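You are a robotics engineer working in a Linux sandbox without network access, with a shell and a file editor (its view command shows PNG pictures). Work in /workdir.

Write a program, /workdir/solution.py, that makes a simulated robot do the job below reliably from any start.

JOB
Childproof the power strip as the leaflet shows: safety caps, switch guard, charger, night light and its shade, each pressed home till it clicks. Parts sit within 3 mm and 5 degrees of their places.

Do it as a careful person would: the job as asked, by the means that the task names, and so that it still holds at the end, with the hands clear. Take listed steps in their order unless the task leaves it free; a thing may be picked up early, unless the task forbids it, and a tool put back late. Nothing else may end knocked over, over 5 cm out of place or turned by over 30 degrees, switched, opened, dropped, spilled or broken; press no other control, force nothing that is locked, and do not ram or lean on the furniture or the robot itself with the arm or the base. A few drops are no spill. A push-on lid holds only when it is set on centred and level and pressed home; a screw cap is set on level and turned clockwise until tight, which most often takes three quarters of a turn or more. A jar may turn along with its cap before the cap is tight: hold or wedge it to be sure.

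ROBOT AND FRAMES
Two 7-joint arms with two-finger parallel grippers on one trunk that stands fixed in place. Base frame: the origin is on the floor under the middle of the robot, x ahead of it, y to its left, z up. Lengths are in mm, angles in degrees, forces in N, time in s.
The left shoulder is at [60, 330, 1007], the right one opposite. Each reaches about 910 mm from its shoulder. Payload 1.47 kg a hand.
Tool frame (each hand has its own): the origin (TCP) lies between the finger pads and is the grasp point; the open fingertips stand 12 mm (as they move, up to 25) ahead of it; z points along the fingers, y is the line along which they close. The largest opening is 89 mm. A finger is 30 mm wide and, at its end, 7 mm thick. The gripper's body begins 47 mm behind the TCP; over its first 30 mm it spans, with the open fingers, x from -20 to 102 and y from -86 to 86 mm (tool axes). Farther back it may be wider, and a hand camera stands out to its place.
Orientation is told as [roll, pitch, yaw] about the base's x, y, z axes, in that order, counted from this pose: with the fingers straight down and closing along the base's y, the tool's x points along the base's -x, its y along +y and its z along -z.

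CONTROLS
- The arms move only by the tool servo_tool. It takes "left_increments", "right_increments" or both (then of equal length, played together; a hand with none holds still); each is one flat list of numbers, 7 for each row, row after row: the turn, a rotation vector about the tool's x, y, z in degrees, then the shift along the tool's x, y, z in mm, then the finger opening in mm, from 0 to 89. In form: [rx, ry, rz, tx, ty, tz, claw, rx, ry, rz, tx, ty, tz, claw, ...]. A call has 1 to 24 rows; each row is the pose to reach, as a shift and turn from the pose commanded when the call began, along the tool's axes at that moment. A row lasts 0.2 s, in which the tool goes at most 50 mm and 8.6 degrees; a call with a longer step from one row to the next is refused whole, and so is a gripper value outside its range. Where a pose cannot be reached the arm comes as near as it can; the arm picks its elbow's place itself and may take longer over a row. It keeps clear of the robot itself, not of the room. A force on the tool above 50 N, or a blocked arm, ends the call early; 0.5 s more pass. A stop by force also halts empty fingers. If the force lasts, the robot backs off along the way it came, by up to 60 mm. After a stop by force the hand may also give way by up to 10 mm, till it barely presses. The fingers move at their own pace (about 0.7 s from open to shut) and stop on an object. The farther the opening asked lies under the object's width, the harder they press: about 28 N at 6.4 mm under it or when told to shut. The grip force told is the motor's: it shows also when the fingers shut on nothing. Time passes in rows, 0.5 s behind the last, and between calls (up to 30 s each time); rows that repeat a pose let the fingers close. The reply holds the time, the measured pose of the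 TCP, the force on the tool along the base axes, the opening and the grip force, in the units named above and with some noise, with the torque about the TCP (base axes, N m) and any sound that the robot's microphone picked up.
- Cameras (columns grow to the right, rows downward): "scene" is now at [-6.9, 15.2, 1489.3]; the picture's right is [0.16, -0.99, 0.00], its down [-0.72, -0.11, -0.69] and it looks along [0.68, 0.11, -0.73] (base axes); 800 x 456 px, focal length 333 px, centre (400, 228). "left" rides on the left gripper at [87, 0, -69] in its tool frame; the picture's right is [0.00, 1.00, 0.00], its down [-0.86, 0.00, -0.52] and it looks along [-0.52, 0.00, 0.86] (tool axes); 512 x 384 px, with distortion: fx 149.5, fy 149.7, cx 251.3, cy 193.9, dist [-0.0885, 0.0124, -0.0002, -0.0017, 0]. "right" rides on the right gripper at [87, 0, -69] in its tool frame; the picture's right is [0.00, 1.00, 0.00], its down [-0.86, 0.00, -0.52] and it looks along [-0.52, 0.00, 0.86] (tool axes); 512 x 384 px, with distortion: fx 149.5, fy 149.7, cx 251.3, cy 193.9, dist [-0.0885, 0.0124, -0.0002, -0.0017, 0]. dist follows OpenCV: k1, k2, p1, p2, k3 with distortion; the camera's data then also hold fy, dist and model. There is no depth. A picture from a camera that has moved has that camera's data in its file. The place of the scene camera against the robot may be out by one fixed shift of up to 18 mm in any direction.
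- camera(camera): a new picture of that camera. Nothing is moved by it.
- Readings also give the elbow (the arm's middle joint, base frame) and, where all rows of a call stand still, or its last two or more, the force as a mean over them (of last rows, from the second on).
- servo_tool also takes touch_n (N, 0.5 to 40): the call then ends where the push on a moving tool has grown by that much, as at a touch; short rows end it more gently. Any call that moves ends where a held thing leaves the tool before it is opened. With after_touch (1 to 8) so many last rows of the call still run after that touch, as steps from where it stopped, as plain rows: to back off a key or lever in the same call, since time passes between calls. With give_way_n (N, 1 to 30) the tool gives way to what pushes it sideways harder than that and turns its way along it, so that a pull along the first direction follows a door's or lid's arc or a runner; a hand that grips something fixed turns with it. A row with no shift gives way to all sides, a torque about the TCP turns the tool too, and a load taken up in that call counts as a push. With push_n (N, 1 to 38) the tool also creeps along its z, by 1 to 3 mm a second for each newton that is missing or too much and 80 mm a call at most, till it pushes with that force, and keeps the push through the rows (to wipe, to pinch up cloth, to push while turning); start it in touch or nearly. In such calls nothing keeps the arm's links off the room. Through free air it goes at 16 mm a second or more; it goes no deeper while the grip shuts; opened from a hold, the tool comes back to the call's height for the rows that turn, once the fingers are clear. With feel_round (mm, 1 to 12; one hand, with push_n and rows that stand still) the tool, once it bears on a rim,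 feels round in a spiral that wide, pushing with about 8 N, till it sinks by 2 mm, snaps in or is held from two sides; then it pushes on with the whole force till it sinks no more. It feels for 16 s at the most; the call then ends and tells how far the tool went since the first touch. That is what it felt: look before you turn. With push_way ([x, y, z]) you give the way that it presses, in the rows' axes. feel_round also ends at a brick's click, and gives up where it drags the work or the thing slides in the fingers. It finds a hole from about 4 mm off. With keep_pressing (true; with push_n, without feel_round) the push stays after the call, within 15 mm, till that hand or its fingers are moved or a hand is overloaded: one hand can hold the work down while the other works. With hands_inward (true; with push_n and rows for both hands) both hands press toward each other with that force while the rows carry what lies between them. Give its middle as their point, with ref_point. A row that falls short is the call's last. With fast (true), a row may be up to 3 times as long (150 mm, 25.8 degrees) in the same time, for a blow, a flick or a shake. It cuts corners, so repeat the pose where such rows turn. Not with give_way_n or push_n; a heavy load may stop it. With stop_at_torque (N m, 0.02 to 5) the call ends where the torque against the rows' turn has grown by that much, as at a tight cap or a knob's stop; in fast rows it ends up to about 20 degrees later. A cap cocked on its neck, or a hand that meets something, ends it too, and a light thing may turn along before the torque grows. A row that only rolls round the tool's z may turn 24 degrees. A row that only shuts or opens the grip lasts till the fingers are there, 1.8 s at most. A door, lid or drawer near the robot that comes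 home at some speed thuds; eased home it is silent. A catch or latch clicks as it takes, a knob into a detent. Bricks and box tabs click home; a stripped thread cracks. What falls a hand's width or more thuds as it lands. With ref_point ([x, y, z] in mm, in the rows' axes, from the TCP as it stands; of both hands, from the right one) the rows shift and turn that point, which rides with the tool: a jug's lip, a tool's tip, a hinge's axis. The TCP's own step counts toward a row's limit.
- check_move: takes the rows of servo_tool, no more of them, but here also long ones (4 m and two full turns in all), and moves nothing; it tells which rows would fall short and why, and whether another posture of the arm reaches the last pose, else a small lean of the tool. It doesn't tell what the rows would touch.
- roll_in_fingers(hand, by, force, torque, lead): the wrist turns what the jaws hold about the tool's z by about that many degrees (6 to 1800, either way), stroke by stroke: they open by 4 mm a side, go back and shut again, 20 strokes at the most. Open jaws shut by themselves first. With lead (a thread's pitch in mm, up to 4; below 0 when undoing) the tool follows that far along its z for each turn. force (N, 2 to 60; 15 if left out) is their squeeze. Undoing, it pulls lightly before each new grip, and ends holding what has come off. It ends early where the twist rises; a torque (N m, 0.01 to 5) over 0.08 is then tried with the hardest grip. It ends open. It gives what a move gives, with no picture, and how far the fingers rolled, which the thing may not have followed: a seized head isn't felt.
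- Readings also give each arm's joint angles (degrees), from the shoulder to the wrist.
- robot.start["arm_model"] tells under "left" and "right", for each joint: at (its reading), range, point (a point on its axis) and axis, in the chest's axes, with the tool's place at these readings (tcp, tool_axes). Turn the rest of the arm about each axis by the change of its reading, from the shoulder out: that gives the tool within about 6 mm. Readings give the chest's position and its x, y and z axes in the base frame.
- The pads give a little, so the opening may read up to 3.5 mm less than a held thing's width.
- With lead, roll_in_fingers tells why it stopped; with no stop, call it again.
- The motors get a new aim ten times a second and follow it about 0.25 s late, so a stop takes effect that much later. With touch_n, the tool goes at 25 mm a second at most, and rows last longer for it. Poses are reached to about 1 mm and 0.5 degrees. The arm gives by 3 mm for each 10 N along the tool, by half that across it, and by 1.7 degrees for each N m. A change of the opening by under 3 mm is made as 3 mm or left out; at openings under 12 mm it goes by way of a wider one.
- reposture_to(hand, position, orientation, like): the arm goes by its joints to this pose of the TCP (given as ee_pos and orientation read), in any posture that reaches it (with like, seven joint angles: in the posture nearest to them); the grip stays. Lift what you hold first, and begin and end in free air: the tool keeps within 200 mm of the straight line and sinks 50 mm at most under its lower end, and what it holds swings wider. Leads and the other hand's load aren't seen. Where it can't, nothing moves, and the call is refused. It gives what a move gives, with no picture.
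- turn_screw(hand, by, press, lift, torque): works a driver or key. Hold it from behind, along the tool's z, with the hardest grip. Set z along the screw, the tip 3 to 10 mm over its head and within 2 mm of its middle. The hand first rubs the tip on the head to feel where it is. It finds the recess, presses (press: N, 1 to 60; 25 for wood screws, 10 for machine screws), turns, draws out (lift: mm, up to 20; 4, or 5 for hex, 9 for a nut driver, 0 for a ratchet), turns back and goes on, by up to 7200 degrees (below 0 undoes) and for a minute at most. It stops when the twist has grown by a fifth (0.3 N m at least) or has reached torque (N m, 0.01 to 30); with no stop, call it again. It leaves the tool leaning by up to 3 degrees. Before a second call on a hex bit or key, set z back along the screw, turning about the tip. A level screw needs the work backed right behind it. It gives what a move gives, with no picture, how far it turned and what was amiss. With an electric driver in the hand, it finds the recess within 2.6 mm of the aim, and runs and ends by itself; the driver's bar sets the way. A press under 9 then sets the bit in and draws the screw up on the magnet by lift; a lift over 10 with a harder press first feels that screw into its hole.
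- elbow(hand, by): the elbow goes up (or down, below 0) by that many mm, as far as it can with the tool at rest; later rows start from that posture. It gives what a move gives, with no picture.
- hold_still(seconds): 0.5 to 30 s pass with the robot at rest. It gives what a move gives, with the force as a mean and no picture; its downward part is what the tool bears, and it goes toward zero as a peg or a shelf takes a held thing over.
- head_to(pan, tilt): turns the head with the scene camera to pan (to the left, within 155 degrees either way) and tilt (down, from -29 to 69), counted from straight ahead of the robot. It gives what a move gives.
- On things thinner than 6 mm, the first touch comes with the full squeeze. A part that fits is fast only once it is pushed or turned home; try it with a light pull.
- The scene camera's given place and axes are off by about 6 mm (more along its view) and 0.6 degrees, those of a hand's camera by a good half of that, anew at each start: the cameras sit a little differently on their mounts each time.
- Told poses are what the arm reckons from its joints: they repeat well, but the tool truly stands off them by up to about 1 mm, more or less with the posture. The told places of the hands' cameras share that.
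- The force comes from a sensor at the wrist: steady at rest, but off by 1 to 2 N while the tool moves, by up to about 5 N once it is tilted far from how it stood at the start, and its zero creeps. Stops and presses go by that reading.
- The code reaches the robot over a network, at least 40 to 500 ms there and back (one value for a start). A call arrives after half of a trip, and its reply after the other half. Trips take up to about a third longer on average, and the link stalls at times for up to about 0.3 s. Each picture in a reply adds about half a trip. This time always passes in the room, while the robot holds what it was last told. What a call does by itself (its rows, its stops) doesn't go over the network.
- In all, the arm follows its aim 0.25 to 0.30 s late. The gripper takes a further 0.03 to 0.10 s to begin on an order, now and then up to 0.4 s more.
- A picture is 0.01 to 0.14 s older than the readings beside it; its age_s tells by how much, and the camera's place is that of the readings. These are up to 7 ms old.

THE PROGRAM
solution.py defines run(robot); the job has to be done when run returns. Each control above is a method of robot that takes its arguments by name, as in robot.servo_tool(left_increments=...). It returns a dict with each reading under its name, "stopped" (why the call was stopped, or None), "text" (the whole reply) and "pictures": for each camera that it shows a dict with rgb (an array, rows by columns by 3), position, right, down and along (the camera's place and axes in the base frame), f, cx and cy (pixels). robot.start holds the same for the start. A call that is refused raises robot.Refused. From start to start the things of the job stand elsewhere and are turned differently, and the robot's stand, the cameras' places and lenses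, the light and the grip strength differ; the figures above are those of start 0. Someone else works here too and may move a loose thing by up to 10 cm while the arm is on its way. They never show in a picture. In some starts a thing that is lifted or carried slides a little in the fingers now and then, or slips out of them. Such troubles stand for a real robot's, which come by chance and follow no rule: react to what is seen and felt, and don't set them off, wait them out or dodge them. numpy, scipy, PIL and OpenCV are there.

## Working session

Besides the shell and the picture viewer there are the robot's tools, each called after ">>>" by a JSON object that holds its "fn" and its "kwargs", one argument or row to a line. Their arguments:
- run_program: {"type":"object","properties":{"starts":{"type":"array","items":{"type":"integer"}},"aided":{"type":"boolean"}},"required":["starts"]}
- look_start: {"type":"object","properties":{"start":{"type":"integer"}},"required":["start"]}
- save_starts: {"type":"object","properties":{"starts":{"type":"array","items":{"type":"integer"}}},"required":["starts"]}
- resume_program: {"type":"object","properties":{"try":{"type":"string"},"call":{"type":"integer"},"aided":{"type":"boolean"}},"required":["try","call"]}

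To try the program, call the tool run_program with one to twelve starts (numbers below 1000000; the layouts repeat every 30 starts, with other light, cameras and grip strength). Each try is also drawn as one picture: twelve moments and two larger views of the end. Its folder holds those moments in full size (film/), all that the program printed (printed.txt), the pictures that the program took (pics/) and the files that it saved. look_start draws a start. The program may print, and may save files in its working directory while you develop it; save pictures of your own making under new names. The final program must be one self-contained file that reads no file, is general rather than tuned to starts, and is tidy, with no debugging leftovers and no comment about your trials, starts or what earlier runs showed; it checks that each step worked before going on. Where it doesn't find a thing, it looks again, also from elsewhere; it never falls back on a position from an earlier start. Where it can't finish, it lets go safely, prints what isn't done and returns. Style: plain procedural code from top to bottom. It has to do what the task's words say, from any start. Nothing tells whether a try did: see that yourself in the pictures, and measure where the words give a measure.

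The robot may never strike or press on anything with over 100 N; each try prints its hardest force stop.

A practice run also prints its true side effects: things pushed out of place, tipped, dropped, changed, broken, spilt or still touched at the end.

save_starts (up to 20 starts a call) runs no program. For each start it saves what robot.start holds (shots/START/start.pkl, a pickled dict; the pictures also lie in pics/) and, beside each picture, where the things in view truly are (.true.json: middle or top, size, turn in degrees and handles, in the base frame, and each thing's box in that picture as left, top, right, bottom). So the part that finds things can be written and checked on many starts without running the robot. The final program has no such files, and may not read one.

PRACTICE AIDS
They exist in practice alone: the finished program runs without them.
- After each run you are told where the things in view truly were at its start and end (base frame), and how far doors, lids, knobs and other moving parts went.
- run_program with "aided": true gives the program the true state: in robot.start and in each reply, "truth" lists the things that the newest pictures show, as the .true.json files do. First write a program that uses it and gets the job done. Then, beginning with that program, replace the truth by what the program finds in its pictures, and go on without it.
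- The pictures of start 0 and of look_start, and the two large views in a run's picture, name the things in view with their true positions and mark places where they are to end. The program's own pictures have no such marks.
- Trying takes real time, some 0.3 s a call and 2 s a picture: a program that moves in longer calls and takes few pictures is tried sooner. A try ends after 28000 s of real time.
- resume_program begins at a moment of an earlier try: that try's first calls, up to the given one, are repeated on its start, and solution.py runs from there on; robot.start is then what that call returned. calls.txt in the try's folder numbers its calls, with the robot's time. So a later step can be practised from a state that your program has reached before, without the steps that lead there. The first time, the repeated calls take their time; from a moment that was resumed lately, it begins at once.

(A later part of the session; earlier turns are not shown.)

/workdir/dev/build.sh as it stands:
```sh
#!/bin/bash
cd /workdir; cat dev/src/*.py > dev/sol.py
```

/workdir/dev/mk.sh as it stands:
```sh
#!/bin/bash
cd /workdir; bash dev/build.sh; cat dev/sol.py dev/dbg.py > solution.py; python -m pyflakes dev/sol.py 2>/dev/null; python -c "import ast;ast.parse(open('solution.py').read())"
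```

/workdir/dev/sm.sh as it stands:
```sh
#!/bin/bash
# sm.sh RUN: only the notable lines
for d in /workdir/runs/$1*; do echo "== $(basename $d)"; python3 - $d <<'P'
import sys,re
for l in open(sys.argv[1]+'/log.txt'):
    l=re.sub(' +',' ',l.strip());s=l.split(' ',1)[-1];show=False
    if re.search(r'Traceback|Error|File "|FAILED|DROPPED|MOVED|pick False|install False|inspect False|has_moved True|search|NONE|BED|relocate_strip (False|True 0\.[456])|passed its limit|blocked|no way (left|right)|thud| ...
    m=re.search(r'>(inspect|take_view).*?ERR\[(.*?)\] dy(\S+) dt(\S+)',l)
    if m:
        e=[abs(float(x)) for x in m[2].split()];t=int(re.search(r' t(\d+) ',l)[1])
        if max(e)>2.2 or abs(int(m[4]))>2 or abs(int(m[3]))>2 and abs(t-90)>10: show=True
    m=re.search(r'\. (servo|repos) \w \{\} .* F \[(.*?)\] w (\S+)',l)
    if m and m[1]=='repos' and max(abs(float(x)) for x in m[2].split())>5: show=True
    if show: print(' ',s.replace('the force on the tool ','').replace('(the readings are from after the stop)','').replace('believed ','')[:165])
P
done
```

>>> {"fn": "run_program", "kwargs": {
  "starts": [150,153,156,159,162,165,168,171,174,177],
  "aided": true
}}

```text
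start 150: the program ran to its end; ended at 762 s after 466 calls; force stops 0; side effects: none; picture: runs/027_start150/film.png
truly, at the start (base frame, mm): power strip middle [674.0, 121.0, 767.0], turned 134.0 degrees; outlet safety cap middle [655.0, 415.0, 761.0], turned -86.0 degrees; outlet safety cap middle [700.0, 325.0, 761.0], turned 3.0 degrees; outlet safety cap middle [857.0, -7.0, 752.0], turned -30.0 degrees; outlet safety cap middle [654.0, -262.0, 752.0], turned 56.0 degrees; switch guard middle [815.0, -180.0, 775.0], turned -78.0 degrees; wall charger middle [847.0, -249.0, 761.0], turned -88.0 degrees; plug-in night light middle [680.0, 515.0, 762.0], turned 23.0 degrees; night light shade middle [815.0, 320.0, 782.0], turned -90.0 degrees; left plug parts board middle [730.0, 370.0, 753.0], turned -90.0 degrees
truly, at the end (base frame, mm): power strip middle [674.0, 121.0, 767.0], turned 134.0 degrees; outlet safety cap middle [642.0, 203.0, 782.0], turned 134.0 degrees; outlet safety cap middle [632.0, 116.0, 782.0], turned 134.0 degrees; outlet safety cap middle [719.0, 123.0, 782.0], turned 134.0 degrees; outlet safety cap middle [681.0, 163.0, 782.0], turned 134.0 degrees; switch guard middle [733.0, 60.0, 795.0], turned -46.0 degrees; wall charger middle [592.0, 156.0, 797.0], turned 134.0 degrees; plug-in night light middle [670.0, 76.0, 796.0], turned 134.0 degrees; night light shade middle [670.0, 76.0, 827.0], turned -127.0 degrees
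calls 466 pics 99 cpu 70 fitted 8

start 153: the program ran to its end; ended at 454 s after 263 calls; force stops 0; side effects: none; picture: runs/027_start153/film.png
truly, at the start (base frame, mm): power strip middle [602.0, 40.0, 767.0], turned 21.0 degrees; outlet safety cap middle [555.0, 315.0, 761.0], turned -86.0 degrees; outlet safety cap middle [600.0, 225.0, 761.0], turned 3.0 degrees; outlet safety cap middle [505.0, -113.0, 752.0], turned 1.0 degrees; outlet safety cap middle [617.0, -354.0, 752.0], turned 50.0 degrees; switch guard middle [715.0, -280.0, 775.0], turned -78.0 degrees; wall charger middle [787.0, -165.0, 764.0], turned -4.0 degrees; plug-in night light middle [579.0, 423.0, 762.0], turned 19.0 degrees; night light shade middle [715.0, 220.0, 782.0], turned -90.0 degrees; left plug parts board middle [630.0, 270.0, 753.0], turned -90.0 degrees
truly, at the end (base frame, mm): power strip middle [602.0, 40.0, 767.0], turned 21.0 degrees; outlet safety cap middle [614.0, 81.0, 782.0], turned 21.0 degrees; outlet safety cap middle [586.0, -3.0, 782.0], turned 21.0 degrees; outlet safety cap middle [639.0, 18.0, 782.0], turned 21.0 degrees; outlet safety cap middle [691.0, 38.0, 781.0], turned 21.0 degrees; switch guard middle [523.0, 9.0, 795.0], turned 21.0 degrees; wall charger middle [666.0, 101.0, 797.0], turned 21.0 degrees; plug-in night light middle [562.0, 60.0, 796.0], turned 21.0 degrees; night light shade middle [562.0, 60.0, 827.0], turned -111.0 degrees
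calls 263 pics 50 cpu 34 fitted 8

start 156: the program ran to its end; ended at 481 s after 293 calls; force stops 0; side effects: none; picture: runs/027_start156/film.png
truly, at the start (base frame, mm): power strip middle [602.0, 55.0, 767.0], turned -160.0 degrees; outlet safety cap middle [577.0, 334.0, 761.0], turned -83.0 degrees; outlet safety cap middle [466.0, 215.0, 752.0], turned 87.0 degrees; outlet safety cap middle [549.0, -156.0, 761.0], turned -90.0 degrees; outlet safety cap middle [602.0, -242.0, 761.0], turned -173.0 degrees; switch guard middle [717.0, -238.0, 775.0], turned -73.0 degrees; wall charger middle [669.0, -146.0, 777.0], turned -79.0 degrees; plug-in night light middle [558.0, 446.0, 761.0], turned 95.0 degrees; night light shade middle [742.0, 248.0, 782.0], turned -87.0 degrees; right plug parts board middle [628.0, -195.0, 753.0], turned -85.0 degrees; left plug parts board middle [655.0, 293.0, 753.0], turned -87.0 degrees
truly, at the end (base frame, mm): power strip middle [602.0, 55.0, 767.0], turned -160.0 degrees; outlet safety cap middle [566.0, 78.0, 782.0], turned -160.0 degrees; outlet safety cap middle [618.0, 97.0, 782.0], turned -160.0 degrees; outlet safety cap middle [513.0, 59.0, 782.0], turned -160.0 degrees; outlet safety cap middle [589.0, 14.0, 782.0], turned -160.0 degrees; switch guard middle [682.0, 84.0, 795.0], turned 20.0 degrees; wall charger middle [536.0, -5.0, 797.0], turned -160.0 degrees; plug-in night light middle [642.0, 33.0, 795.0], turned -160.0 degrees; night light shade middle [642.0, 33.0, 827.0], turned -132.0 degrees
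calls 293 pics 52 cpu 34 fitted 8

start 159: the program ran to its end; ended at 559 s after 331 calls; force stops 0; side effects: none; picture: runs/027_start159/film.png
truly, at the start (base frame, mm): power strip middle [580.0, 98.0, 767.0], turned 162.0 degrees; outlet safety cap middle [549.0, 364.0, 761.0], turned -85.0 degrees; outlet safety cap middle [722.0, 451.0, 752.0], turned -97.0 degrees; outlet safety cap middle [561.0, -317.0, 752.0], turned -62.0 degrees; outlet safety cap middle [489.0, -255.0, 752.0], turned -111.0 degrees; switch guard middle [720.0, -214.0, 775.0], turned -72.0 degrees; wall charger middle [671.0, -123.0, 777.0], turned -78.0 degrees; plug-in night light middle [669.0, 365.0, 775.0], turned -92.0 degrees; night light shade middle [710.0, 271.0, 782.0], turned -89.0 degrees; right plug parts board middle [630.0, -172.0, 753.0], turned -84.0 degrees
truly, at the end (base frame, mm): power strip middle [580.0, 98.0, 767.0], turned 163.0 degrees; outlet safety cap middle [512.0, 155.0, 782.0], turned 163.0 degrees; outlet safety cap middle [565.0, 138.0, 782.0], turned 163.0 degrees; outlet safety cap middle [545.0, 73.0, 782.0], turned 163.0 degrees; outlet safety cap middle [619.0, 121.0, 782.0], turned 163.0 degrees; switch guard middle [661.0, 72.0, 795.0], turned -18.0 degrees; wall charger middle [492.0, 90.0, 797.0], turned 163.0 degrees; plug-in night light middle [598.0, 56.0, 795.0], turned 163.0 degrees; night light shade middle [598.0, 56.0, 827.0], turned -136.0 degrees; left plug parts board middle [625.0, 320.0, 753.0], turned -89.0 degrees
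calls 331 pics 59 cpu 45 fitted 8

start 162: the program ran to its end; ended at 508 s after 304 calls; force stops 0; side effects: none; picture: runs/027_start162/film.png
truly, at the start (base frame, mm): power strip middle [659.0, 17.0, 767.0], turned -5.0 degrees; outlet safety cap middle [551.0, 267.0, 761.0], turned -76.0 degrees; outlet safety cap middle [611.0, 187.0, 761.0], turned 13.0 degrees; outlet safety cap middle [483.0, -167.0, 753.0], turned -99.0 degrees; outlet safety cap middle [478.0, -292.0, 752.0], turned 7.0 degrees; switch guard middle [720.0, -297.0, 775.0], turned -81.0 degrees; wall charger middle [685.0, -200.0, 777.0], turned -87.0 degrees; plug-in night light middle [669.0, 289.0, 775.0], turned -83.0 degrees; night light shade middle [725.0, 202.0, 782.0], turned -80.0 degrees; right plug parts board middle [638.0, -243.0, 753.0], turned -93.0 degrees; left plug parts board middle [632.0, 236.0, 753.0], turned -80.0 degrees
truly, at the end (base frame, mm): power strip middle [659.0, 16.0, 767.0], turned -5.0 degrees; outlet safety cap middle [626.0, -15.0, 782.0], turned -5.0 degrees; outlet safety cap middle [687.0, 48.0, 782.0], turned -5.0 degrees; outlet safety cap middle [682.0, -20.0, 782.0], turned -5.0 degrees; outlet safety cap middle [737.0, -24.0, 781.0], turned -5.0 degrees; switch guard middle [574.0, 23.0, 795.0], turned -5.0 degrees; wall charger middle [743.0, 43.0, 797.0], turned -5.0 degrees; plug-in night light middle [632.0, 53.0, 796.0], turned -5.0 degrees; night light shade middle [631.0, 53.0, 827.0], turned -85.0 degrees
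calls 304 pics 55 cpu 43 fitted 8

start 165: the program ran to its end; ended at 455 s after 293 calls; force stops 0; side effects: none; picture: runs/027_start165/film.png
truly, at the start (base frame, mm): power strip middle [602.0, 60.0, 767.0], turned -148.0 degrees; outlet safety cap middle [637.0, 463.0, 752.0], turned -116.0 degrees; outlet safety cap middle [493.0, 286.0, 761.0], turned 24.0 degrees; outlet safety cap middle [534.0, -141.0, 761.0], turned -94.0 degrees; outlet safety cap middle [581.0, -230.0, 761.0], turned -177.0 degrees; switch guard middle [696.0, -232.0, 775.0], turned -77.0 degrees; wall charger middle [654.0, -138.0, 777.0], turned -83.0 degrees; plug-in night light middle [680.0, 377.0, 775.0], turned -96.0 degrees; night light shade middle [715.0, 280.0, 782.0], turned -93.0 degrees; right plug parts board middle [610.0, -184.0, 753.0], turned -89.0 degrees; left plug parts board middle [633.0, 334.0, 753.0], turned -93.0 degrees
truly, at the end (base frame, mm): power strip middle [602.0, 60.0, 767.0], turned -148.0 degrees; outlet safety cap middle [610.0, 104.0, 782.0], turned -148.0 degrees; outlet safety cap middle [562.0, 75.0, 782.0], turned -148.0 degrees; outlet safety cap middle [598.0, 17.0, 782.0], turned -148.0 degrees; outlet safety cap middle [514.0, 46.0, 782.0], turned -148.0 degrees; switch guard middle [674.0, 105.0, 795.0], turned -148.0 degrees; wall charger middle [550.0, -12.0, 797.0], turned -148.0 degrees; plug-in night light middle [645.0, 47.0, 796.0], turned -148.0 degrees; night light shade middle [645.0, 47.0, 827.0], turned -156.0 degrees; left plug parts board middle [633.0, 334.0, 753.0], turned -93.0 degrees
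calls 293 pics 68 cpu 39 fitted 8

start 168: the program ran to its end; ended at 540 s after 338 calls; force stops 0; side effects: none; picture: runs/027_start168/film.png
truly, at the start (base frame, mm): power strip middle [636.0, -31.0, 767.0], turned 179.0 degrees; outlet safety cap middle [640.0, 378.0, 752.0], turned -89.0 degrees; outlet safety cap middle [623.0, 212.0, 761.0], turned 0.0 degrees; outlet safety cap middle [604.0, -183.0, 761.0], turned -100.0 degrees; outlet safety cap middle [513.0, -199.0, 752.0], turned -41.0 degrees; switch guard middle [756.0, -291.0, 775.0], turned -83.0 degrees; wall charger middle [724.0, -193.0, 777.0], turned -89.0 degrees; plug-in night light middle [866.0, 329.0, 761.0], turned -110.0 degrees; night light shade middle [738.0, 201.0, 782.0], turned -93.0 degrees; left plug parts board middle [656.0, 255.0, 753.0], turned -93.0 degrees; right plug parts board middle [675.0, -234.0, 753.0], turned -95.0 degrees
truly, at the end (base frame, mm): power strip middle [636.0, -31.0, 767.0], turned 179.0 degrees; outlet safety cap middle [666.0, 2.0, 782.0], turned 179.0 degrees; outlet safety cap middle [554.0, 3.0, 782.0], turned 179.0 degrees; outlet safety cap middle [610.0, -65.0, 782.0], turned 179.0 degrees; outlet safety cap middle [610.0, 3.0, 781.0], turned 179.0 degrees; switch guard middle [721.0, -32.0, 795.0], turned -1.0 degrees; wall charger middle [554.0, -64.0, 797.0], turned 179.0 degrees; plug-in night light middle [666.0, -65.0, 796.0], turned 179.0 degrees; night light shade middle [666.0, -65.0, 827.0], turned -100.0 degrees
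calls 338 pics 62 cpu 42 fitted 8

start 171: the program ran to its end; ended at 578 s after 371 calls; force stops 0; side effects: none; picture: runs/027_start171/film.png
truly, at the start (base frame, mm): power strip middle [718.0, -138.0, 767.0], turned 94.0 degrees; outlet safety cap middle [478.0, 101.0, 752.0], turned 146.0 degrees; outlet safety cap middle [707.0, 246.0, 752.0], turned 135.0 degrees; outlet safety cap middle [605.0, -518.0, 752.0], turned 152.0 degrees; outlet safety cap middle [538.0, -243.0, 752.0], turned -178.0 degrees; switch guard middle [715.0, -430.0, 775.0], turned -78.0 degrees; wall charger middle [675.0, -335.0, 777.0], turned -84.0 degrees; plug-in night light middle [448.0, 170.0, 761.0], turned 13.0 degrees; night light shade middle [715.0, 70.0, 782.0], turned -90.0 degrees; right plug parts board middle [630.0, -380.0, 753.0], turned -90.0 degrees; left plug parts board middle [630.0, 120.0, 753.0], turned -90.0 degrees
truly, at the end (base frame, mm): power strip middle [716.0, -139.0, 767.0], turned 93.0 degrees; outlet safety cap middle [745.0, -55.0, 782.0], turned 93.0 degrees; outlet safety cap middle [681.0, -115.0, 782.0], turned 93.0 degrees; outlet safety cap middle [748.0, -111.0, 782.0], turned 93.0 degrees; outlet safety cap middle [752.0, -167.0, 782.0], turned 93.0 degrees; switch guard middle [721.0, -224.0, 795.0], turned -86.0 degrees; wall charger middle [677.0, -59.0, 797.0], turned 93.0 degrees; plug-in night light middle [684.0, -171.0, 796.0], turned 93.0 degrees; night light shade middle [684.0, -171.0, 827.0], turned -83.0 degrees; right plug parts board middle [630.0, -380.0, 753.0], turned -90.0 degrees
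calls 371 pics 61 cpu 55 fitted 8

start 174: the program ran to its end; ended at 521 s after 335 calls; force stops 0; side effects: none; picture: runs/027_start174/film.png
truly, at the start (base frame, mm): power strip middle [696.0, 14.0, 767.0], turned -102.0 degrees; outlet safety cap middle [526.0, 312.0, 761.0], turned -85.0 degrees; outlet safety cap middle [759.0, 342.0, 752.0], turned 169.0 degrees; outlet safety cap middle [545.0, -187.0, 761.0], turned -95.0 degrees; outlet safety cap middle [468.0, -273.0, 752.0], turned 171.0 degrees; switch guard middle [706.0, -281.0, 775.0], turned -78.0 degrees; wall charger middle [665.0, -186.0, 777.0], turned -84.0 degrees; plug-in night light middle [570.0, 446.0, 765.0], turned 98.0 degrees; night light shade middle [688.0, 221.0, 782.0], turned -89.0 degrees; right plug parts board middle [620.0, -231.0, 753.0], turned -90.0 degrees; left plug parts board middle [602.0, 269.0, 753.0], turned -89.0 degrees
truly, at the end (base frame, mm): power strip middle [696.0, 14.0, 767.0], turned -102.0 degrees; outlet safety cap middle [724.0, -19.0, 781.0], turned -102.0 degrees; outlet safety cap middle [669.0, 50.0, 782.0], turned -102.0 degrees; outlet safety cap middle [645.0, -59.0, 782.0], turned -102.0 degrees; outlet safety cap middle [657.0, -4.0, 782.0], turned -102.0 degrees; switch guard middle [714.0, 97.0, 795.0], turned -102.0 degrees; wall charger middle [712.0, -74.0, 797.0], turned -102.0 degrees; plug-in night light middle [736.0, 36.0, 795.0], turned -102.0 degrees; night light shade middle [736.0, 36.0, 827.0], turned -98.0 degrees; left plug parts board middle [602.0, 269.0, 753.0], turned -89.0 degrees
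calls 335 pics 59 cpu 45 fitted 8

start 177: the program ran to its end; ended at 565 s after 303 calls; force stops 0; side effects: none; picture: runs/027_start177/film.png
truly, at the start (base frame, mm): power strip middle [611.0, -8.0, 767.0], turned -6.0 degrees; outlet safety cap middle [465.0, 371.0, 752.0], turned 76.0 degrees; outlet safety cap middle [615.0, 242.0, 761.0], turned 11.0 degrees; outlet safety cap middle [491.0, -110.0, 752.0], turned -1.0 degrees; outlet safety cap middle [639.0, -341.0, 752.0], turned -101.0 degrees; switch guard middle [729.0, -260.0, 775.0], turned -75.0 degrees; wall charger middle [684.0, -167.0, 777.0], turned -81.0 degrees; plug-in night light middle [677.0, 341.0, 775.0], turned -85.0 degrees; night light shade middle [730.0, 253.0, 782.0], turned -82.0 degrees; left plug parts board middle [638.0, 290.0, 753.0], turned -82.0 degrees; right plug parts board middle [641.0, -214.0, 753.0], turned -87.0 degrees
truly, at the end (base frame, mm): power strip middle [611.0, -8.0, 767.0], turned -6.0 degrees; outlet safety cap middle [641.0, 22.0, 782.0], turned -6.0 degrees; outlet safety cap middle [577.0, -39.0, 782.0], turned -6.0 degrees; outlet safety cap middle [633.0, -45.0, 783.0], turned -6.0 degrees; outlet safety cap middle [689.0, -51.0, 782.0], turned -6.0 degrees; switch guard middle [526.0, 1.0, 795.0], turned -6.0 degrees; wall charger middle [696.0, 16.0, 797.0], turned -6.0 degrees; plug-in night light middle [585.0, 29.0, 795.0], turned -6.0 degrees; night light shade middle [585.0, 29.0, 827.0], turned -93.0 degrees
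calls 303 pics 55 cpu 39 fitted 8
```

```bash
cd /workdir; ls; ls dev | head -80; cd dev; bash sm.sh 027 | head -80
```

```text
dev
pics
runs
shots
solution.py
start0
build.sh
cal0.py
col.py
col2.py
collect.py
dbg.py
drop.py
e1.py
e2.py
e3.py
ed.py
ev.py
kin0.py
last.sh
lg.sh
lr.sh
mk.sh
mos.py
reg.py
sm.sh
sol.py
src
st.py
sv.py
t.py
t1.py
t10.py
t11.py
t12.py
t13.py
t14.py
t15.py
t16.py
t17.py
t18.py
t19.py
t2.py
t20.py
t21.py
t22.py
t23.py
t24.py
t25.py
t26.py
t27.py
t28.py
t29.py
t3.py
t30.py
t31.py
t32.py
t33.py
t34.py
t35.py
t36.py
t37.py
t38.py
t39.py
t4.py
t40.py
t41.py
t42.py
t43.py
t44.py
t45.py
t46.py
t47.py
t48.py
t5.py
t6.py
t7.py
t8.py
t9.py
truth.py
tv.py
v0.py
x0.py
== 027_start150
  c95 >take_view held cap@[654.7 -86.3 812.8] y30 t0 ERR[-0.3 -0.3 2.8] dy0 dt0
  c116 >take_view held cap@[680.5 162.7 826.7] y134 t0 ERR[0.5 0.7 2.7] dy0 dt-1
  c127 >plan NONE
  c127 >plan_shunt BED right cost 4.6 lean 45>45 w34 to [ 648.3 -405.9 755. ]
  c136 >pick False cap@[857.2 -7.4 753. ] y-30 t55 ERR[ 0.2 -0.4 1. ] dy-0 dt-0 w 28.0
  c148 >plan NONE
  c148 >plan_shunt BED left cost 5.8 lean 45>45 w40 to [680.5 614.3 755. ]
  c155 >pick False cap@[868.4 0.1 751.5] y-26 t55 ERR[ 0.4 -0.9 -0.5] dy1 dt-0 w 52.0
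  c155 search
  c186 >plan NONE
  c186 >plan_shunt BED left cost 6.5 lean 45>45 w42 to [680.5 614.3 755. ]
  c223 >take_view held cap@[720.1 122.5 826.8] y134 t0 ERR[0.1 0.5 2.8] dy0 dt0
  c280 >inspect True charger@[ 848.2 -250.5 760.7] y-153 t87 ERR[ 1.2 -1.5 -0.3] dy-74 dt-4 q0.70 sure True views 3
  c280 >plan NONE
  c280 >plan_shunt BED right cost 1.3 lean 21>21 w64 to [ 669. -404.5 759.2]
  c307 >inspect True charger@[ 659. -407.9 759.5] y26 t87 ERR[-0. -1.9 0.5] dy28 dt-3 q0.64 sure True views 2
  c321 >take_view held charger@[ 698.6 -176.9 827.3] y150 t0 ERR[-6.4 3.1 3.3] dy0 dt-1
  c343 >take_view held charger@[591.9 155.6 842.4] y134 t0 ERR[-3.1 -3.4 18.4] dy-1 dt-13
  c347 >install False
  c350 >take_view held charger@[ 698.8 -177. 826.4] y120 t0 ERR[-3.2 -3. 18.4] dy-1 dt-12
  c355 search
  c397 >take_view held charger@[592.9 155.1 842. ] y134 t0 ERR[-1.1 -0.9 4. ] dy-0 dt-3
== 027_start153
  c81 >inspect True cap@[ 505.3 -112.7 751.4] y1 t51 ERR[ 0.3 0.3 -0.6] dy0 dt-4 q0.78 sure True views 2
  c94 >take_view held cap@[639.1 18.6 826.8] y21 t0 ERR[-0.9 0.6 -0.2] dy0 dt-3
  c171 >inspect True charger@[ 787.5 -165.1 763.6] y-8 t77 ERR[ 0.5 -0.1 -0.4] dy-4 dt-0 q0.66 sure True views 2
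  c171 >plan NONE
  c171 >plan_shunt BED right cost 0.3 lean 15>15 w56 to [ 588.2 -491.3 760.5]
== 027_start156
  c130 >take_view held cap@[617.9 95.5 827.1] y-160 t0 ERR[-0.1 -0.5 5.1] dy-0 dt-1
  c200 >take_view held charger@[537.1 -6.8 842.7] y-160 t0 ERR[ 0.1 -0.8 2.7] dy-1 dt-1
== 027_start159
  c143 >plan NONE
  c143 >plan_shunt BED right cost -0.0 lean 0>0 w36 to [ 572.3 -433.7 754.7]
  c284 >take_view held light@[598.5 55.3 840.3] y163 t0 ERR[1.5 0.3 4.3] dy-0 dt0
  c306 >relocate_strip True 0.65 strip [580.5 98.2 786.4] y162.7 true [580.0, 98.0] 163.0
== 027_start162
  c120 >take_view held cap@[ 605.6 -286.5 811.3] y27 t0 ERR[2.6 0.5 4.3] dy0 dt-3
  c140 >take_view held cap@[738.2 -24.4 828.3] y-5 t0 ERR[ 0.2 -0.4 5.3] dy0 dt-2
  c224 >install False
  c227 >take_view held charger@[ 606. -286.7 826.7] y27 t0 ERR[ 0. -1.7 2.7] dy0 dt-6
  c269 >take_view held light@[631.9 52.4 841.5] y-5 t0 ERR[ 0.9 -0.6 5.5] dy-0 dt-1
== 027_start165
  c36 search
  c76 >take_view held cap@[513.3 46.2 827.5] y-148 t0 ERR[0.3 0.2 2.5] dy-0 dt0
  c106 >inspect True cap@[492.6 285.7 761.5] y24 t0 ERR[-0.4 -0.3 0.5] dy-0 dt-4 q0.78 sure True views 2
  c117 >take_view held cap@[562.3 74.2 826.7] y-148 t0 ERR[0.3 0.2 0.7] dy-0 dt-4
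  c149 >take_view held cap@[559.3 383.3 812.2] y177 t0 ERR[-2.7 0.3 2.2] dy-0 dt-3
  c168 >take_view held cap@[609.5 105.1 827.2] y-148 t0 ERR[-0.5 0.1 4.2] dy-0 dt0
  c262 >pick False shade@[714.9 279.8 783.3] y2 t0 ERR[-0.1 -0.2 1.3] dy-0 dt0 w 27.9
== 027_start168
  c50 >take_view held cap@[610.4 -64.9 826.7] y179 t0 ERR[-0.6 0.1 4.7] dy0 dt0
  c103 >plan NONE
  c103 >plan_shunt BED left cost -0.2 lean 0>0 w34 to [640.5 430.1 755. ]
  c114 >swing no way left [642.2 430.2 842.6]
  c114 >travel FAILED left [642.2 430.2 792.6] at [635.8 397.9 832. ]
  c116 >still_held DROPPED
  c152 >take_view held cap@[666.2 2.2 827.3] y180 t0 ERR[0.2 0.2 2.3] dy-0 dt0
  c226 >plan NONE
  c226 >plan_shunt BED left cost 1.5 lean 30>30 w60 to [641.8 512.1 761. ]
== 027_start171
  c33 >inspect True cap@[707.5 248.8 753.7] y135 t57 ERR[0.5 2.8 1.7] dy-0 dt0 q0.81 sure True views 2
  c48 >take_view held cap@[553.6 164.8 811.9] y150 t0 ERR[ 0.6 -0.2 3.9] dy-1 dt-2
  c68 >take_view held cap@[ 680.9 -114.6 826.9] y95 t0 ERR[1.9 2.4 1.9] dy1 dt0
  c118 >take_view held cap@[ 555.1 -334.5 812.1] y120 t0 ERR[0.1 2.5 0.1] dy0 dt-1
  c161 >take_view held cap@[553.7 163.9 811.6] y61 t0 ERR[-0.3 -0.1 3.6] dy1 dt-1
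  c262 >inspect True light@[447.7 172.7 762.1] y179 t90 ERR[-0.3 2.7 1.1] dy179 dt0 q0.60 sure True views 2
  c344 >relocate_strip True 0.53 strip [ 715.2 -137.3 786.4] y93.9 true [716.0, -139.0] 93.0
== 027_start174
  c47 >take_view held cap@[645. -58.6 826.3] y-103 t0 ERR[-1. 0.4 3.3] dy0 dt0
  c69 >take_view held cap@[574.1 223.7 811.5] y151 t0 ERR[-0.9 0.7 3.5] dy0 dt-4
  c115 >take_view held cap@[656.3 -4.2 827.1] y-102 t0 ERR[0.3 1.8 4.1] dy0 dt-2
  c151 >take_view held cap@[723.5 -18.3 826.7] y-102 t0 ERR[-0.5 -0.3 2.7] dy-0 dt-1
  c222 >plan NONE
  c222 >plan_shunt BED left cost -1.3 lean 15>30 w44 to [599.9 445.7 761. ]
  c284 >take_view held light@[735.6 36. 841.3] y-102 t0 ERR[-1.4 0. 3.3] dy-0 dt-3
== 027_start177
  c144 >plan NONE
  c144 >plan_shunt BED right cost -1.0 lean 15>15 w36 to [ 588.5 -392.9 754.7]
```

```bash
cd /workdir/dev; bash mk.sh; wc sol.py; python -m pyflakes sol.py; sed -n 1,420p sol.py
```

```text
 1643 10386 79704 sol.py
"""Childproof the power strip: caps, switch guard, charger, night light, shade.

The hand cameras survey the table and are calibrated on the strip's outlets.
Each part is located by fitting its shape to pictures, stood upright in a
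board's hole if it lies awkwardly, and then pressed home till it clicks.
Lengths are in mm and angles in degrees; poses are 4 x 4 matrices.
"""
import functools
import itertools

import cv2
import numpy as np
from scipy.spatial import ConvexHull
from scipy.spatial.transform import Rotation

HANDS = ("left", "right")
W = {}  # what is known of the robot and the table during a run


# ---------------------------------------------------------------- geometry

def turn(x=0.0, y=0.0, z=0.0):
    T = np.eye(4)
    T[:3, :3] = cv2.Rodrigues(np.radians(np.array([x, y, z], float)))[0]
    return T


def shift(x=0.0, y=0.0, z=0.0):
    T = np.eye(4)
    T[:3, 3] = x, y, z
    return T


def nudge(v):
    return shift(*v[:3]) @ turn(*v[3:6])


def carry(T, points):
    return np.asarray(points, float) @ T[:3, :3].T + T[:3, 3]


def rotvec(T):
    return Rotation.from_matrix(T[:3, :3]).as_rotvec(degrees=True)


def tilt(T):
    return np.degrees(np.arccos(np.clip(T[2, 2], -1, 1)))


def ramp(value, zero, one):
    return np.clip((value - zero) / (one - zero), 0, 1)


inv, norm = np.linalg.inv, np.linalg.norm
DOWN = turn(y=180)  # the tool's pose at orientation [0, 0, 0]


# ------------------------------------------------------------------ shapes
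# A shape is a list of convex patches: (material, points, normal). Only flat
# marks have a normal. A part's origin is the middle of its body's underside;
# z points away from the pins and y away from the earth pin.

def outline(w, d, r, z, x=0.0, y=0.0):
    a = np.radians(np.arange(4)[:, None] * 90 + np.linspace(0, 90, 5)).ravel()
    corners = np.repeat([[1, 1], [-1, 1], [-1, -1], [1, -1]], 5, 0) * [w / 2 - r, d / 2 - r]
    return np.c_[corners + r * np.c_[np.cos(a), np.sin(a)] + [x, y], np.full(20, float(z))]


def solid(material, w, d, r, z0, z1, edge=0.0, x=0.0, y=0.0):
    rings = [(z0, 0), (z1, 0)]
    if edge:
        rings = [(z0, edge), (z0 + 0.3 * edge, 0.3 * edge), (z0 + edge, 0),
                 (z1 - edge, 0), (z1 - 0.3 * edge, 0.3 * edge), (z1, edge)]
    points = [outline(w - 2 * i, d - 2 * i, max(r - i, 0), z, x, y) for z, i in rings]
    return material, np.unique(np.vstack(points).round(3), axis=0), None


def mark(material, points, normal=(0, 0, 1)):
    return material, np.array(points, float), np.array(normal, float)


def pins(material):
    return [solid(material, 1.5, 6.3, 0, -16, 0, x=x, y=4) for x in (-6.35, 6.35)] + [
        solid(material, 4.8, 4.8, 2.4, -19.5, 0, y=-8)]


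TIPPED = [(90, 0), (-90, 0), (0, 90), (0, -90)]
QUARTER_TURNS = [turn(z=angle) for angle in (90, 180, 270)]
CUBE_TURNS = [turn(*v) for v in Rotation.create_group("O").as_rotvec(degrees=True) if norm(v) > 1]
DOME = [(21.2, 0), (21.2, 14), (20.3, 19.5), (17.9, 24.8), (13.4, 29.2), (7, 32), (0.5, 33)]

# size: the body that is gripped. rests: turns about x and y in which the part
# can lie on a flat top. symmetry: the turn about z that leaves it unchanged.
# spins: turns that leave its outline about the same, so that marks and pins decide.
PARTS = {
    "cap": dict(
        colour="white", size=(34, 36, 11), pins=19.5, symmetry=360, spins=QUARTER_TURNS,
        shape=[solid("white", 34, 36, 7, 0, 11, 2),
               mark("arrow", [(-6.5, -4, 11), (6.5, -4, 11), (0, 8, 11)])] + pins("white"),
        rests=[(-15, 0), (-55, 0), (67, 0), (0, 57), (0, -57), (180, 0)]),
    "guard": dict(
        colour="orange", size=(30, 38, 18), pins=0, symmetry=180, spins=[],
        shape=[solid("orange", 30, 38, 2.5, 0, 18, 2.3), mark("hollow", outline(23, 31, 0, 0), (0, 0, -1))],
        rests=[(0, 0), (180, 0)] + TIPPED),
    "charger": dict(
        colour="black", size=(38, 40, 42), pins=19.5, symmetry=360, spins=CUBE_TURNS,
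        shape=[solid("dark", 38, 40, 4, 0, 42, 3), mark("print", outline(14, 7, 0, 42, y=-11.5)),
               mark("port", outline(12, 3.5, 0, 42, y=10.5)), mark("port", outline(12, 3.5, 0, 42, y=-0.5))] + pins("pin"),
        rests=TIPPED + [(180, 0)]),
    "light": dict(
        colour="lamp", size=(42, 44, 24), pins=19.5, symmetry=360, spins=QUARTER_TURNS,
        shape=[solid("teal", 42, 44, 4.7, 0, 24, 4),
               mark("dot", carry(shift(0, -22, 12) @ turn(x=90), outline(5, 5, 2.5, 0)), (0, -1, 0)),
               solid("white", 30, 30, 15, 24, 32), solid("pin", 9, 9, 4.5, 32, 39)] + pins("pin"),
        rests=TIPPED + [(-46, 0), (58, 0), (0, 48), (0, -48), (135, 0), (-135, 0), (0, 135), (0, -135), (-15, 0)]),
    "shade": dict(
        colour="yellow", size=(42, 42, 18), pins=0, symmetry=1, spins=[],
        shape=[("yellow", np.vstack([outline(2 * r, 2 * r, r, z) for r, z in DOME]), None),
               mark("hollow", outline(31, 31, 15.5, 0), (0, 0, -1))],
        rests=[(angle, 0) for angle in (0, 25, 60, 90, 112, 135, 157, 180)]),
}

# The strip's, boards' and bin's origins are the middle of their tops; the
# leaflet's is the middle of its lower edge.
STRIP_HEIGHT, BOARD_HEIGHT, BIN_HEIGHT = 46.4, 26, 75
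OUTLETS = [(x, y) for y in (-34, 34) for x in (-30, 26, 82)]
SWITCH = (-85, 0)
HOLES = [(-75, 45), (-30, -45), (45, 45)]
STRIP = [solid("grey", 236, 140, 14, -STRIP_HEIGHT, 0)] + [
    mark("plate", outline(42, 42, 7, 0, x, y)) for x, y in OUTLETS] + [
    solid("grey", 22, 30, 0, 0, 10, x=SWITCH[0])]
BOARD = [solid("wood", 260, 200, 12, -BOARD_HEIGHT, 0), mark("board", outline(260, 200, 12, 0))] + [
    mark("hole", outline(26.5, 26.5, 13.25, 0, x, y)) for x, y in HOLES]
BIN = [solid("neutral", 210, 230, 30, -BIN_HEIGHT, 0)]
BIN_ROOM = [solid("neutral", 216, 236, 10, -BIN_HEIGHT, 6)]
LEAFLET = [solid("neutral", 190 - x, 430, 0, 0, min(12 + 1.9 * x, 265), x=93 + x / 2) for x in range(0, 141, 4)]
CAMERA = np.array([87.0, 0, -69])


def tip_reach(opening):
    """How far the fingertips stand ahead of the TCP."""
    return np.interp(opening, [0, 20, 30, 40, 50, 60, 70, 80, 89], [24.6, 25.3, 24.9, 24, 22.9, 21, 18.7, 15.5, 12.4])


def gripper_boxes(opening):
    """The gripper as boxes in the tool frame: (x range, y range, z range)."""
    tip, y = tip_reach(opening), opening / 2
    knuckle = np.interp(opening, [0, 55, 89], [54, 76, 87])
    boxes = [((-22, 22), (-53, 53), (-80, -47)), ((-37, 37), (-53, 53), (-190, -80)),
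             ((70, 103), (-14, 14), (-100, -58))]
    for side in (-1, 1):
        for half, inner, outer, back, front in ((15, y, y + 7, 20, 0), (15, y, y + 11, 40, 20),
                                                (15, y, y + 22, 54, 40), (12, y + 4, knuckle, 95, 54)):
            boxes.append(((-half, half), sorted((side * inner, side * outer)), (tip - back, tip - front)))
    return boxes


def middle(kind, T):
    return carry(T, (0, 0, PARTS[kind]["shape"][0][1][:, 2].max() / 2))


def lowest(kind, T):
    return min(carry(T, points)[:, 2].min() for _, points, _ in PARTS[kind]["shape"])


# ---------------------------------------------------------------- pictures

def make_view(name, picture, tool=None, opening=0.0):
    told = np.eye(4)
    told[:3] = np.array([picture[k] for k in ("right", "down", "along", "position")]).T
    told[:3, :3] = Rotation.from_matrix(told[:3, :3]).as_matrix()
    view = dict(name=name, told=told, tool=tool, rgb=picture["rgb"].astype(np.float32),
                focal=np.array([picture["f"], picture.get("fy", picture["f"])]),
                centre=np.array([picture["cx"], picture["cy"]]), dist=picture.get("dist", np.zeros(5)))
    view["clear"] = np.ones(view["rgb"].shape[:2], np.uint8)
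    if tool is not None:
        for box in gripper_boxes(opening):
            corners = carry(tool, list(itertools.product(*[np.linspace(a, b, 4) for a, b in box])))
            if box[0][0] < 0 and box[2][0] > -100:
                cv2.fillConvexPoly(view["clear"], cv2.convexHull(project(view, corners).astype(np.int32)), 0)
        view["clear"][300:] = 0
        view["clear"] = cv2.erode(view["clear"], np.ones((5, 5)))
    return view


def eye(view):
    return view["told"] @ W["mount"][view["name"]]


def project(view, points, camera=None):
    camera = eye(view) if camera is None else camera
    local = (points - camera[:3, 3]) @ camera[:3, :3]
    depth = np.maximum(local[..., 2], 0.2 * np.abs(local[..., :2]).max(-1) + 1e-3)
    x, y = local[..., 0] / depth, local[..., 1] / depth
    k1, k2, p1, p2, _ = view["dist"]
    r2 = x * x + y * y
    gain = 1 + k1 * r2 + k2 * r2 * r2
    bent = np.stack([x * gain + 2 * p1 * x * y + p2 * (r2 + 2 * x * x),
                     y * gain + 2 * p2 * x * y + p1 * (r2 + 2 * y * y)], -1)
    return bent * view["focal"] + view["centre"]


def sample(image, pixels, mode=cv2.INTER_LINEAR):
    grid = np.ascontiguousarray(pixels if pixels.ndim == 3 else pixels[None], np.float32)
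    values = cv2.remap(image, grid, None, mode)
    return values if pixels.ndim == 3 else values[0]


def table_points(step, z):
    """A grid over the work area; rows run along y and columns along x."""
    x, y = np.meshgrid(np.arange(AREA[0][0], AREA[0][1], step), np.arange(AREA[1][0], AREA[1][1], step))
    return np.stack([x, y, np.full(x.shape, float(z))], -1)


AREA = ((360, 1100), (-760, 760))


def wood_colour(view):
    pixels = project(view, table_points(10, W["table"])[16:-16, 10:54])
    rgb = sample(view["rgb"], pixels)[sample(view["clear"], pixels, cv2.INTER_NEAREST) > 0]
    r, g, b = rgb.T
    rgb = rgb[(r > 1.05 * g) & (g > 1.15 * b) & (g > 50)]
    return np.median(rgb, 0) if len(rgb) > 20 else np.array([140.0, 115, 70])


def enclosed(mask):
    """The small areas that a mask surrounds."""
    closed = cv2.morphologyEx(np.uint8(mask), cv2.MORPH_CLOSE, np.ones((3, 3)))
    _, pieces, sizes, _ = cv2.connectedComponentsWithStats(1 - closed, connectivity=4)
    return cv2.dilate(np.uint8((pieces > 0) & (sizes[pieces, 4] < 3000)), np.ones((3, 3)))


def colours(view):
    """For each material, how likely each pixel is to show it, in per cent."""
    if "maps" not in view:
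        smooth = cv2.GaussianBlur(view["rgb"], (0, 0), 0.7) / W["white"][view["name"]].astype(np.float32)
        r, g, b = np.log(smooth + 5).transpose(2, 0, 1)
        usual = np.log(wood_colour(view) / W["white"][view["name"]] + 5).astype(np.float32)
        red, blue, light = r - g, b - g, g - np.float32(np.log(wood_colour(view)[1]))
        warm = red - np.interp(blue, [-1.2, -0.8, -0.5, -0.3, -0.1], [0.3, 0.27, 0.22, 0.165, 0.09])
        tinge = np.interp(light, [-0.6, 0.1, 0.5], [0.52, 0.235, 0.14]) * (max(usual[0] - usual[2], 0.2) / 0.6) ** 0.4
        neutral = ramp((r - b) / tinge, 1.35, 0.65) * ramp(red, -0.3, -0.15)
        black = ramp(light, -0.85, -1.25)
        maps = dict(
            white=neutral * ramp(light, -0.9, -0.5), neutral=neutral, black=black * ramp(r - b, 1.8, 1.3),
            teal=ramp(red, -0.1, -0.4), arrow=ramp(red, -0.02, -0.14), port=ramp(b - r, 0.05, 0.25),
            orange=ramp(warm, 0.08, 0.18) * ramp(red, 0.9, 0.75) * ramp(blue, -0.1, -0.25) * (1 - black),
            yellow=ramp(warm, -0.04, -0.09) * ramp(blue, -0.2, -0.35) * ramp(red, -0.02, 0.04) * ramp(light, -0.8, -0.4),
            plate=ramp(g - cv2.GaussianBlur(g, (0, 0), 10), -0.1, 0.1),
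            print=cv2.dilate(ramp(cv2.morphologyEx(g, cv2.MORPH_TOPHAT, np.ones((7, 7))), 0.3, 0.7), np.ones((3, 3))),
            dot=cv2.dilate(ramp(cv2.morphologyEx(g, cv2.MORPH_BLACKHAT, np.ones((9, 9))), 0.1, 0.3), np.ones((3, 3))),
            hole=ramp(light, -0.4, -0.9))
        for material in ("orange", "yellow"):
            maps[material] = np.maximum(maps[material], enclosed(maps[material] > 0.5))
        shell = np.maximum(maps["orange"], maps["yellow"]) > 0.5
        maps["hollow"] = shell * ramp(cv2.morphologyEx(g * shell, cv2.MORPH_BLACKHAT, np.ones((45, 45))), 0.1, 0.35)
        maps["black"] = np.maximum(maps["black"], neutral * ramp(light, -0.2, -0.5))
        maps["dark"] = np.maximum(0.75 * black, maps["black"])
        maps["print"] *= 1 - cv2.dilate(maps["port"], np.ones((5, 5)))
        maps["lamp"] = np.maximum(maps["teal"], maps["white"] * cv2.dilate(maps["teal"], np.ones((25, 25))))
        maps["metal"] = np.maximum.reduce([neutral, maps["black"], maps["teal"], maps["orange"], maps["yellow"]])
        maps["wood"] = 1 - maps["metal"]
        sharp = [abs(m - cv2.medianBlur((m.clip(0, 6) * 40).astype(np.uint8), 15) / np.float32(40)) for m in (g, r - b)]
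        maps["pin"] = np.maximum(maps["metal"], ramp(np.maximum(*sharp), 0.08, 0.25))
        maps["pale"] = ramp(r - b - light, 1.0, 0.2) * maps["wood"]
        maps["spot"] = np.maximum(maps["metal"], maps["hole"])
        maps["top"] = ramp(abs(red - usual[0] + usual[1]), 0.12, 0.06) * maps["wood"]
        view["maps"] = {material: np.uint8(100 * image + 0.5) for material, image in maps.items()}
    return view["maps"]


def evidence(views, material, points):
    """The views' evidence for a material at a grid of points, from -1 to 1."""
    total, weight = 0, 1e-4
    for view in views:
        pixels = project(view, points)
        seen = sample(view["clear"], pixels, cv2.INTER_NEAREST) * (200 / norm(points - eye(view)[:3, 3], axis=2)) ** 3
        if "level" in view:
            seen *= sample(view["level"], pixels / 2, cv2.INTER_NEAREST) <= np.maximum(points[..., 2], W["table"])
        total = total + seen * (sample(colours(view)[material], pixels) / 50 - 1)
        weight = weight + seen
    return (total / weight).astype(np.float32)


def plan_view(views, material, z, step):
    return evidence(views, material, table_points(step, z))


# ----------------------------------------------------------- shape fitting

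def paint(view, things, corner, size):
    """Which patch shows at each pixel of a window. Things are (shape, pose), far ones first."""
    camera = eye(view)
    ids, drawn = np.zeros(size[::-1], np.uint8), [None]
    for number, (shape, T) in enumerate(things):
        spot = (camera[:3, 3] - T[:3, 3]) @ T[:3, :3]
        order, gap = [], 0
        for index, (_, points, normal) in enumerate(shape):
            if normal is None:
                gap = max(points[:, 2].min() - spot[2], spot[2] - points[:, 2].max())
            if normal is None or normal @ (spot - points[0]) > 0.15 * norm(spot - points[0]):
                order.append((-gap, index))
        for _, index in sorted(order):
            material, points, normal = shape[index]
            pixels = project(view, carry(T, points), camera)
            hull = cv2.convexHull(pixels.astype(np.float32), returnPoints=False)[:, 0]
            inset = pixels[hull] - 0.5 * np.sign(pixels[hull] - pixels[hull].mean(0)) - corner
            cv2.fillConvexPoly(ids, (inset * 16).round().astype(np.int32), len(drawn), shift=4)
            drawn.append((number, material, points[hull], pixels[hull], index))
    return ids, drawn


def window(view, shape, T, margin):
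    pixels = project(view, carry(T, np.vstack([points for _, points, _ in shape])))
    limit = np.array(view["clear"].shape[::-1])
    low = np.clip(pixels.min(0) - margin, 0, limit - 2).astype(int)
    high = np.clip(pixels.max(0) + margin, low + 2, limit).astype(int)
    return low, high - low


def find_edges(view, shape, T, reach, in_front=()):
    """Points on the shape's visible outlines, their normals and the pixels where the picture has them."""
    corner, size = window(view, shape, T, 6)
    ids, drawn = paint(view, [(shape, T), *in_front], corner, size)
    maps, steps = colours(view), np.arange(-reach - 2.5, reach + 2.6, 0.5)
    materials = np.array([""] + [d[1] if d[0] == 0 else "other" for d in drawn[1:]])
    found, expected = [(np.zeros((0, 3)), np.zeros((0, 2)), np.zeros((0, 2)))], 0
    for number, material, corners, hull, _ in drawn[1:]:
        if number or material in ("wood", "grey", "pin", "print", "port", "dot", "hollow"):
            continue
        sides = np.roll(hull, -1, 0) - hull
        length = np.r_[0, np.cumsum(norm(sides, axis=1))]
        if not 12 < length[-1] < 3000:
            continue
        along = np.arange(0.5, length[-1], max(2, length[-1] / 70))
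        k = np.searchsorted(length, along) - 1
        ways = (np.roll(corners, -1, 0) - corners)[k]
        points = corners[k] + ways * ((along - length[k]) / (length[k + 1] - length[k]))[:, None]
        pixels = project(view, carry(T, points))
        way = project(view, carry(T, points + 0.01 * ways)) - pixels
        normals = np.c_[way[:, 1], -way[:, 0]] / (norm(way, axis=1)[:, None] + 1e-9)
        inner, outer = (materials[sample(ids, pixels + s * normals - corner, cv2.INTER_NEAREST)] for s in (-1.5, 2))
        usable = (inner == material) & (outer != material) & (outer != "other")
        usable &= sample(view["clear"], pixels + 2 * normals, cv2.INTER_NEAREST) > 0
        if not usable.any():
            continue
        points, pixels, normals = points[usable], pixels[usable], normals[usable]
        lines = pixels[:, None] + steps[:, None] * normals[:, None]
        profile = cv2.blur(sample(view["rgb"], lines, cv2.INTER_CUBIC), (2, 1))
        linear = np.abs(profile) ** 2.2 / (2.2 * profile.mean((1, 2), keepdims=True).clip(1) ** 1.2)
        slope = norm(linear[:, 7:-4] - linear[:, 4:-7], axis=2)
        fits = np.exp(-0.5 * (steps[5:-6] / reach) ** 2) * np.ones_like(slope)
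        if material != "board":
            inside = sample(maps[material], lines) / 100
            unsure = (inside[:, 1:-10] > 0.45) & (inside[:, 10:-1] == 0.5)
            fits *= np.maximum(inside[:, 1:-10] - inside[:, 10:-1], 0.2 * unsure) + 0.02
        peaks = (slope[:, 1:-1] >= slope[:, :-2]) & (slope[:, 1:-1] >= slope[:, 2:])
        merit = peaks * np.sqrt(slope[:, 1:-1]) * fits[:, 1:-1]
        row, k = np.arange(len(points)), merit.argmax(1) + 1
        a, b, c = slope[row, k - 1], slope[row, k], slope[row, k + 1]
        offset = steps[5 + k] + 0.25 * (a - c) / np.minimum(a - 2 * b + c, -1e-6)
        good = (merit.max(1) > 0.5) & (b > 9)
        found.append((points[good], normals[good], (pixels + offset[:, None] * normals)[good]))
        expected += len(points)
    return [np.vstack(column) for column in zip(*found)] + [expected]


def edge_errors(view, edges, T, camera=None):
    points, normals, pixels, _ = edges
    return ((project(view, carry(T, points), camera) - pixels) * normals).sum(1)


def settle(errors, start, give, scale):
    """Robust least squares; each value may leave zero by about its give."""
    values, free = np.array(start, float), np.flatnonzero(give)
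    for _ in range(3):
        now = errors(values)
        slopes = np.array([(errors(values + 0.01 * np.eye(len(values))[i]) - now) / 0.01 for i in free]).T
        weights = 1 / (1 + (now / scale) ** 2)
        spring = 1 / np.asarray(give, float)[free] ** 2
        values[free] -= np.linalg.solve(slopes.T * weights @ slopes + np.diag(spring),
                                        slopes.T * weights @ now + spring * values[free])
    return values


def fit(views, shape, T, give, axes=None, reaches=(6, 3, 2), in_front=()):
    """Move a pose onto the pictures' edges. Returns it and the share of its outline that was found.

    give limits the shifts and turns along the given axes (the base's if none are given).
    """
    pivot = np.eye(4) if axes is None else axes.copy()
    pivot[:3, 3] = carry(T, shape[0][1].mean(0))
    local, values = inv(pivot) @ T, np.zeros(6)
    for reach in reaches:
        edges = [find_edges(view, shape, pivot @ nudge(values) @ local, reach, in_front) for view in views]

        def errors(v):
            return np.concatenate([edge_errors(view, e, pivot @ nudge(v) @ local) for view, e in zip(views, edges)])
        values = settle(errors, values, give, reach / 4)
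    return pivot @ nudge(values) @ local, (np.abs(errors(values)) < 1).sum() / max(sum(e[3] for e in edges), 20)


MARK_WEIGHT = dict(arrow=4, dot=8, print=2, hollow=0.5)


def shown(kind, T):
    """A part's shape, without the pins if they are sunk in a hole."""
    sunk = PARTS[kind]["pins"] and tilt(T) < 8 and T[2, 3] < height_at(W["ground"], T[:3, 3]) + 5
    return PARTS[kind]["shape"][:-3] if sunk else PARTS[kind]["shape"]


def likeness(views, kind, T):
    """How well the colours bear out a part's pose.

    Returns a sum over its pixels, the share of its body that agrees (-1 to 1)
    and the evidence of its marks and pins alone in square mm.
    """
    shape, body, marks, keying, area = shown(kind, T), 0.0, 0.0, 0.0, 1e-6
    for view in views:
        (x, y), (w, h) = window(view, shape, T, 8)
python3.13: No module named pyflakes
```

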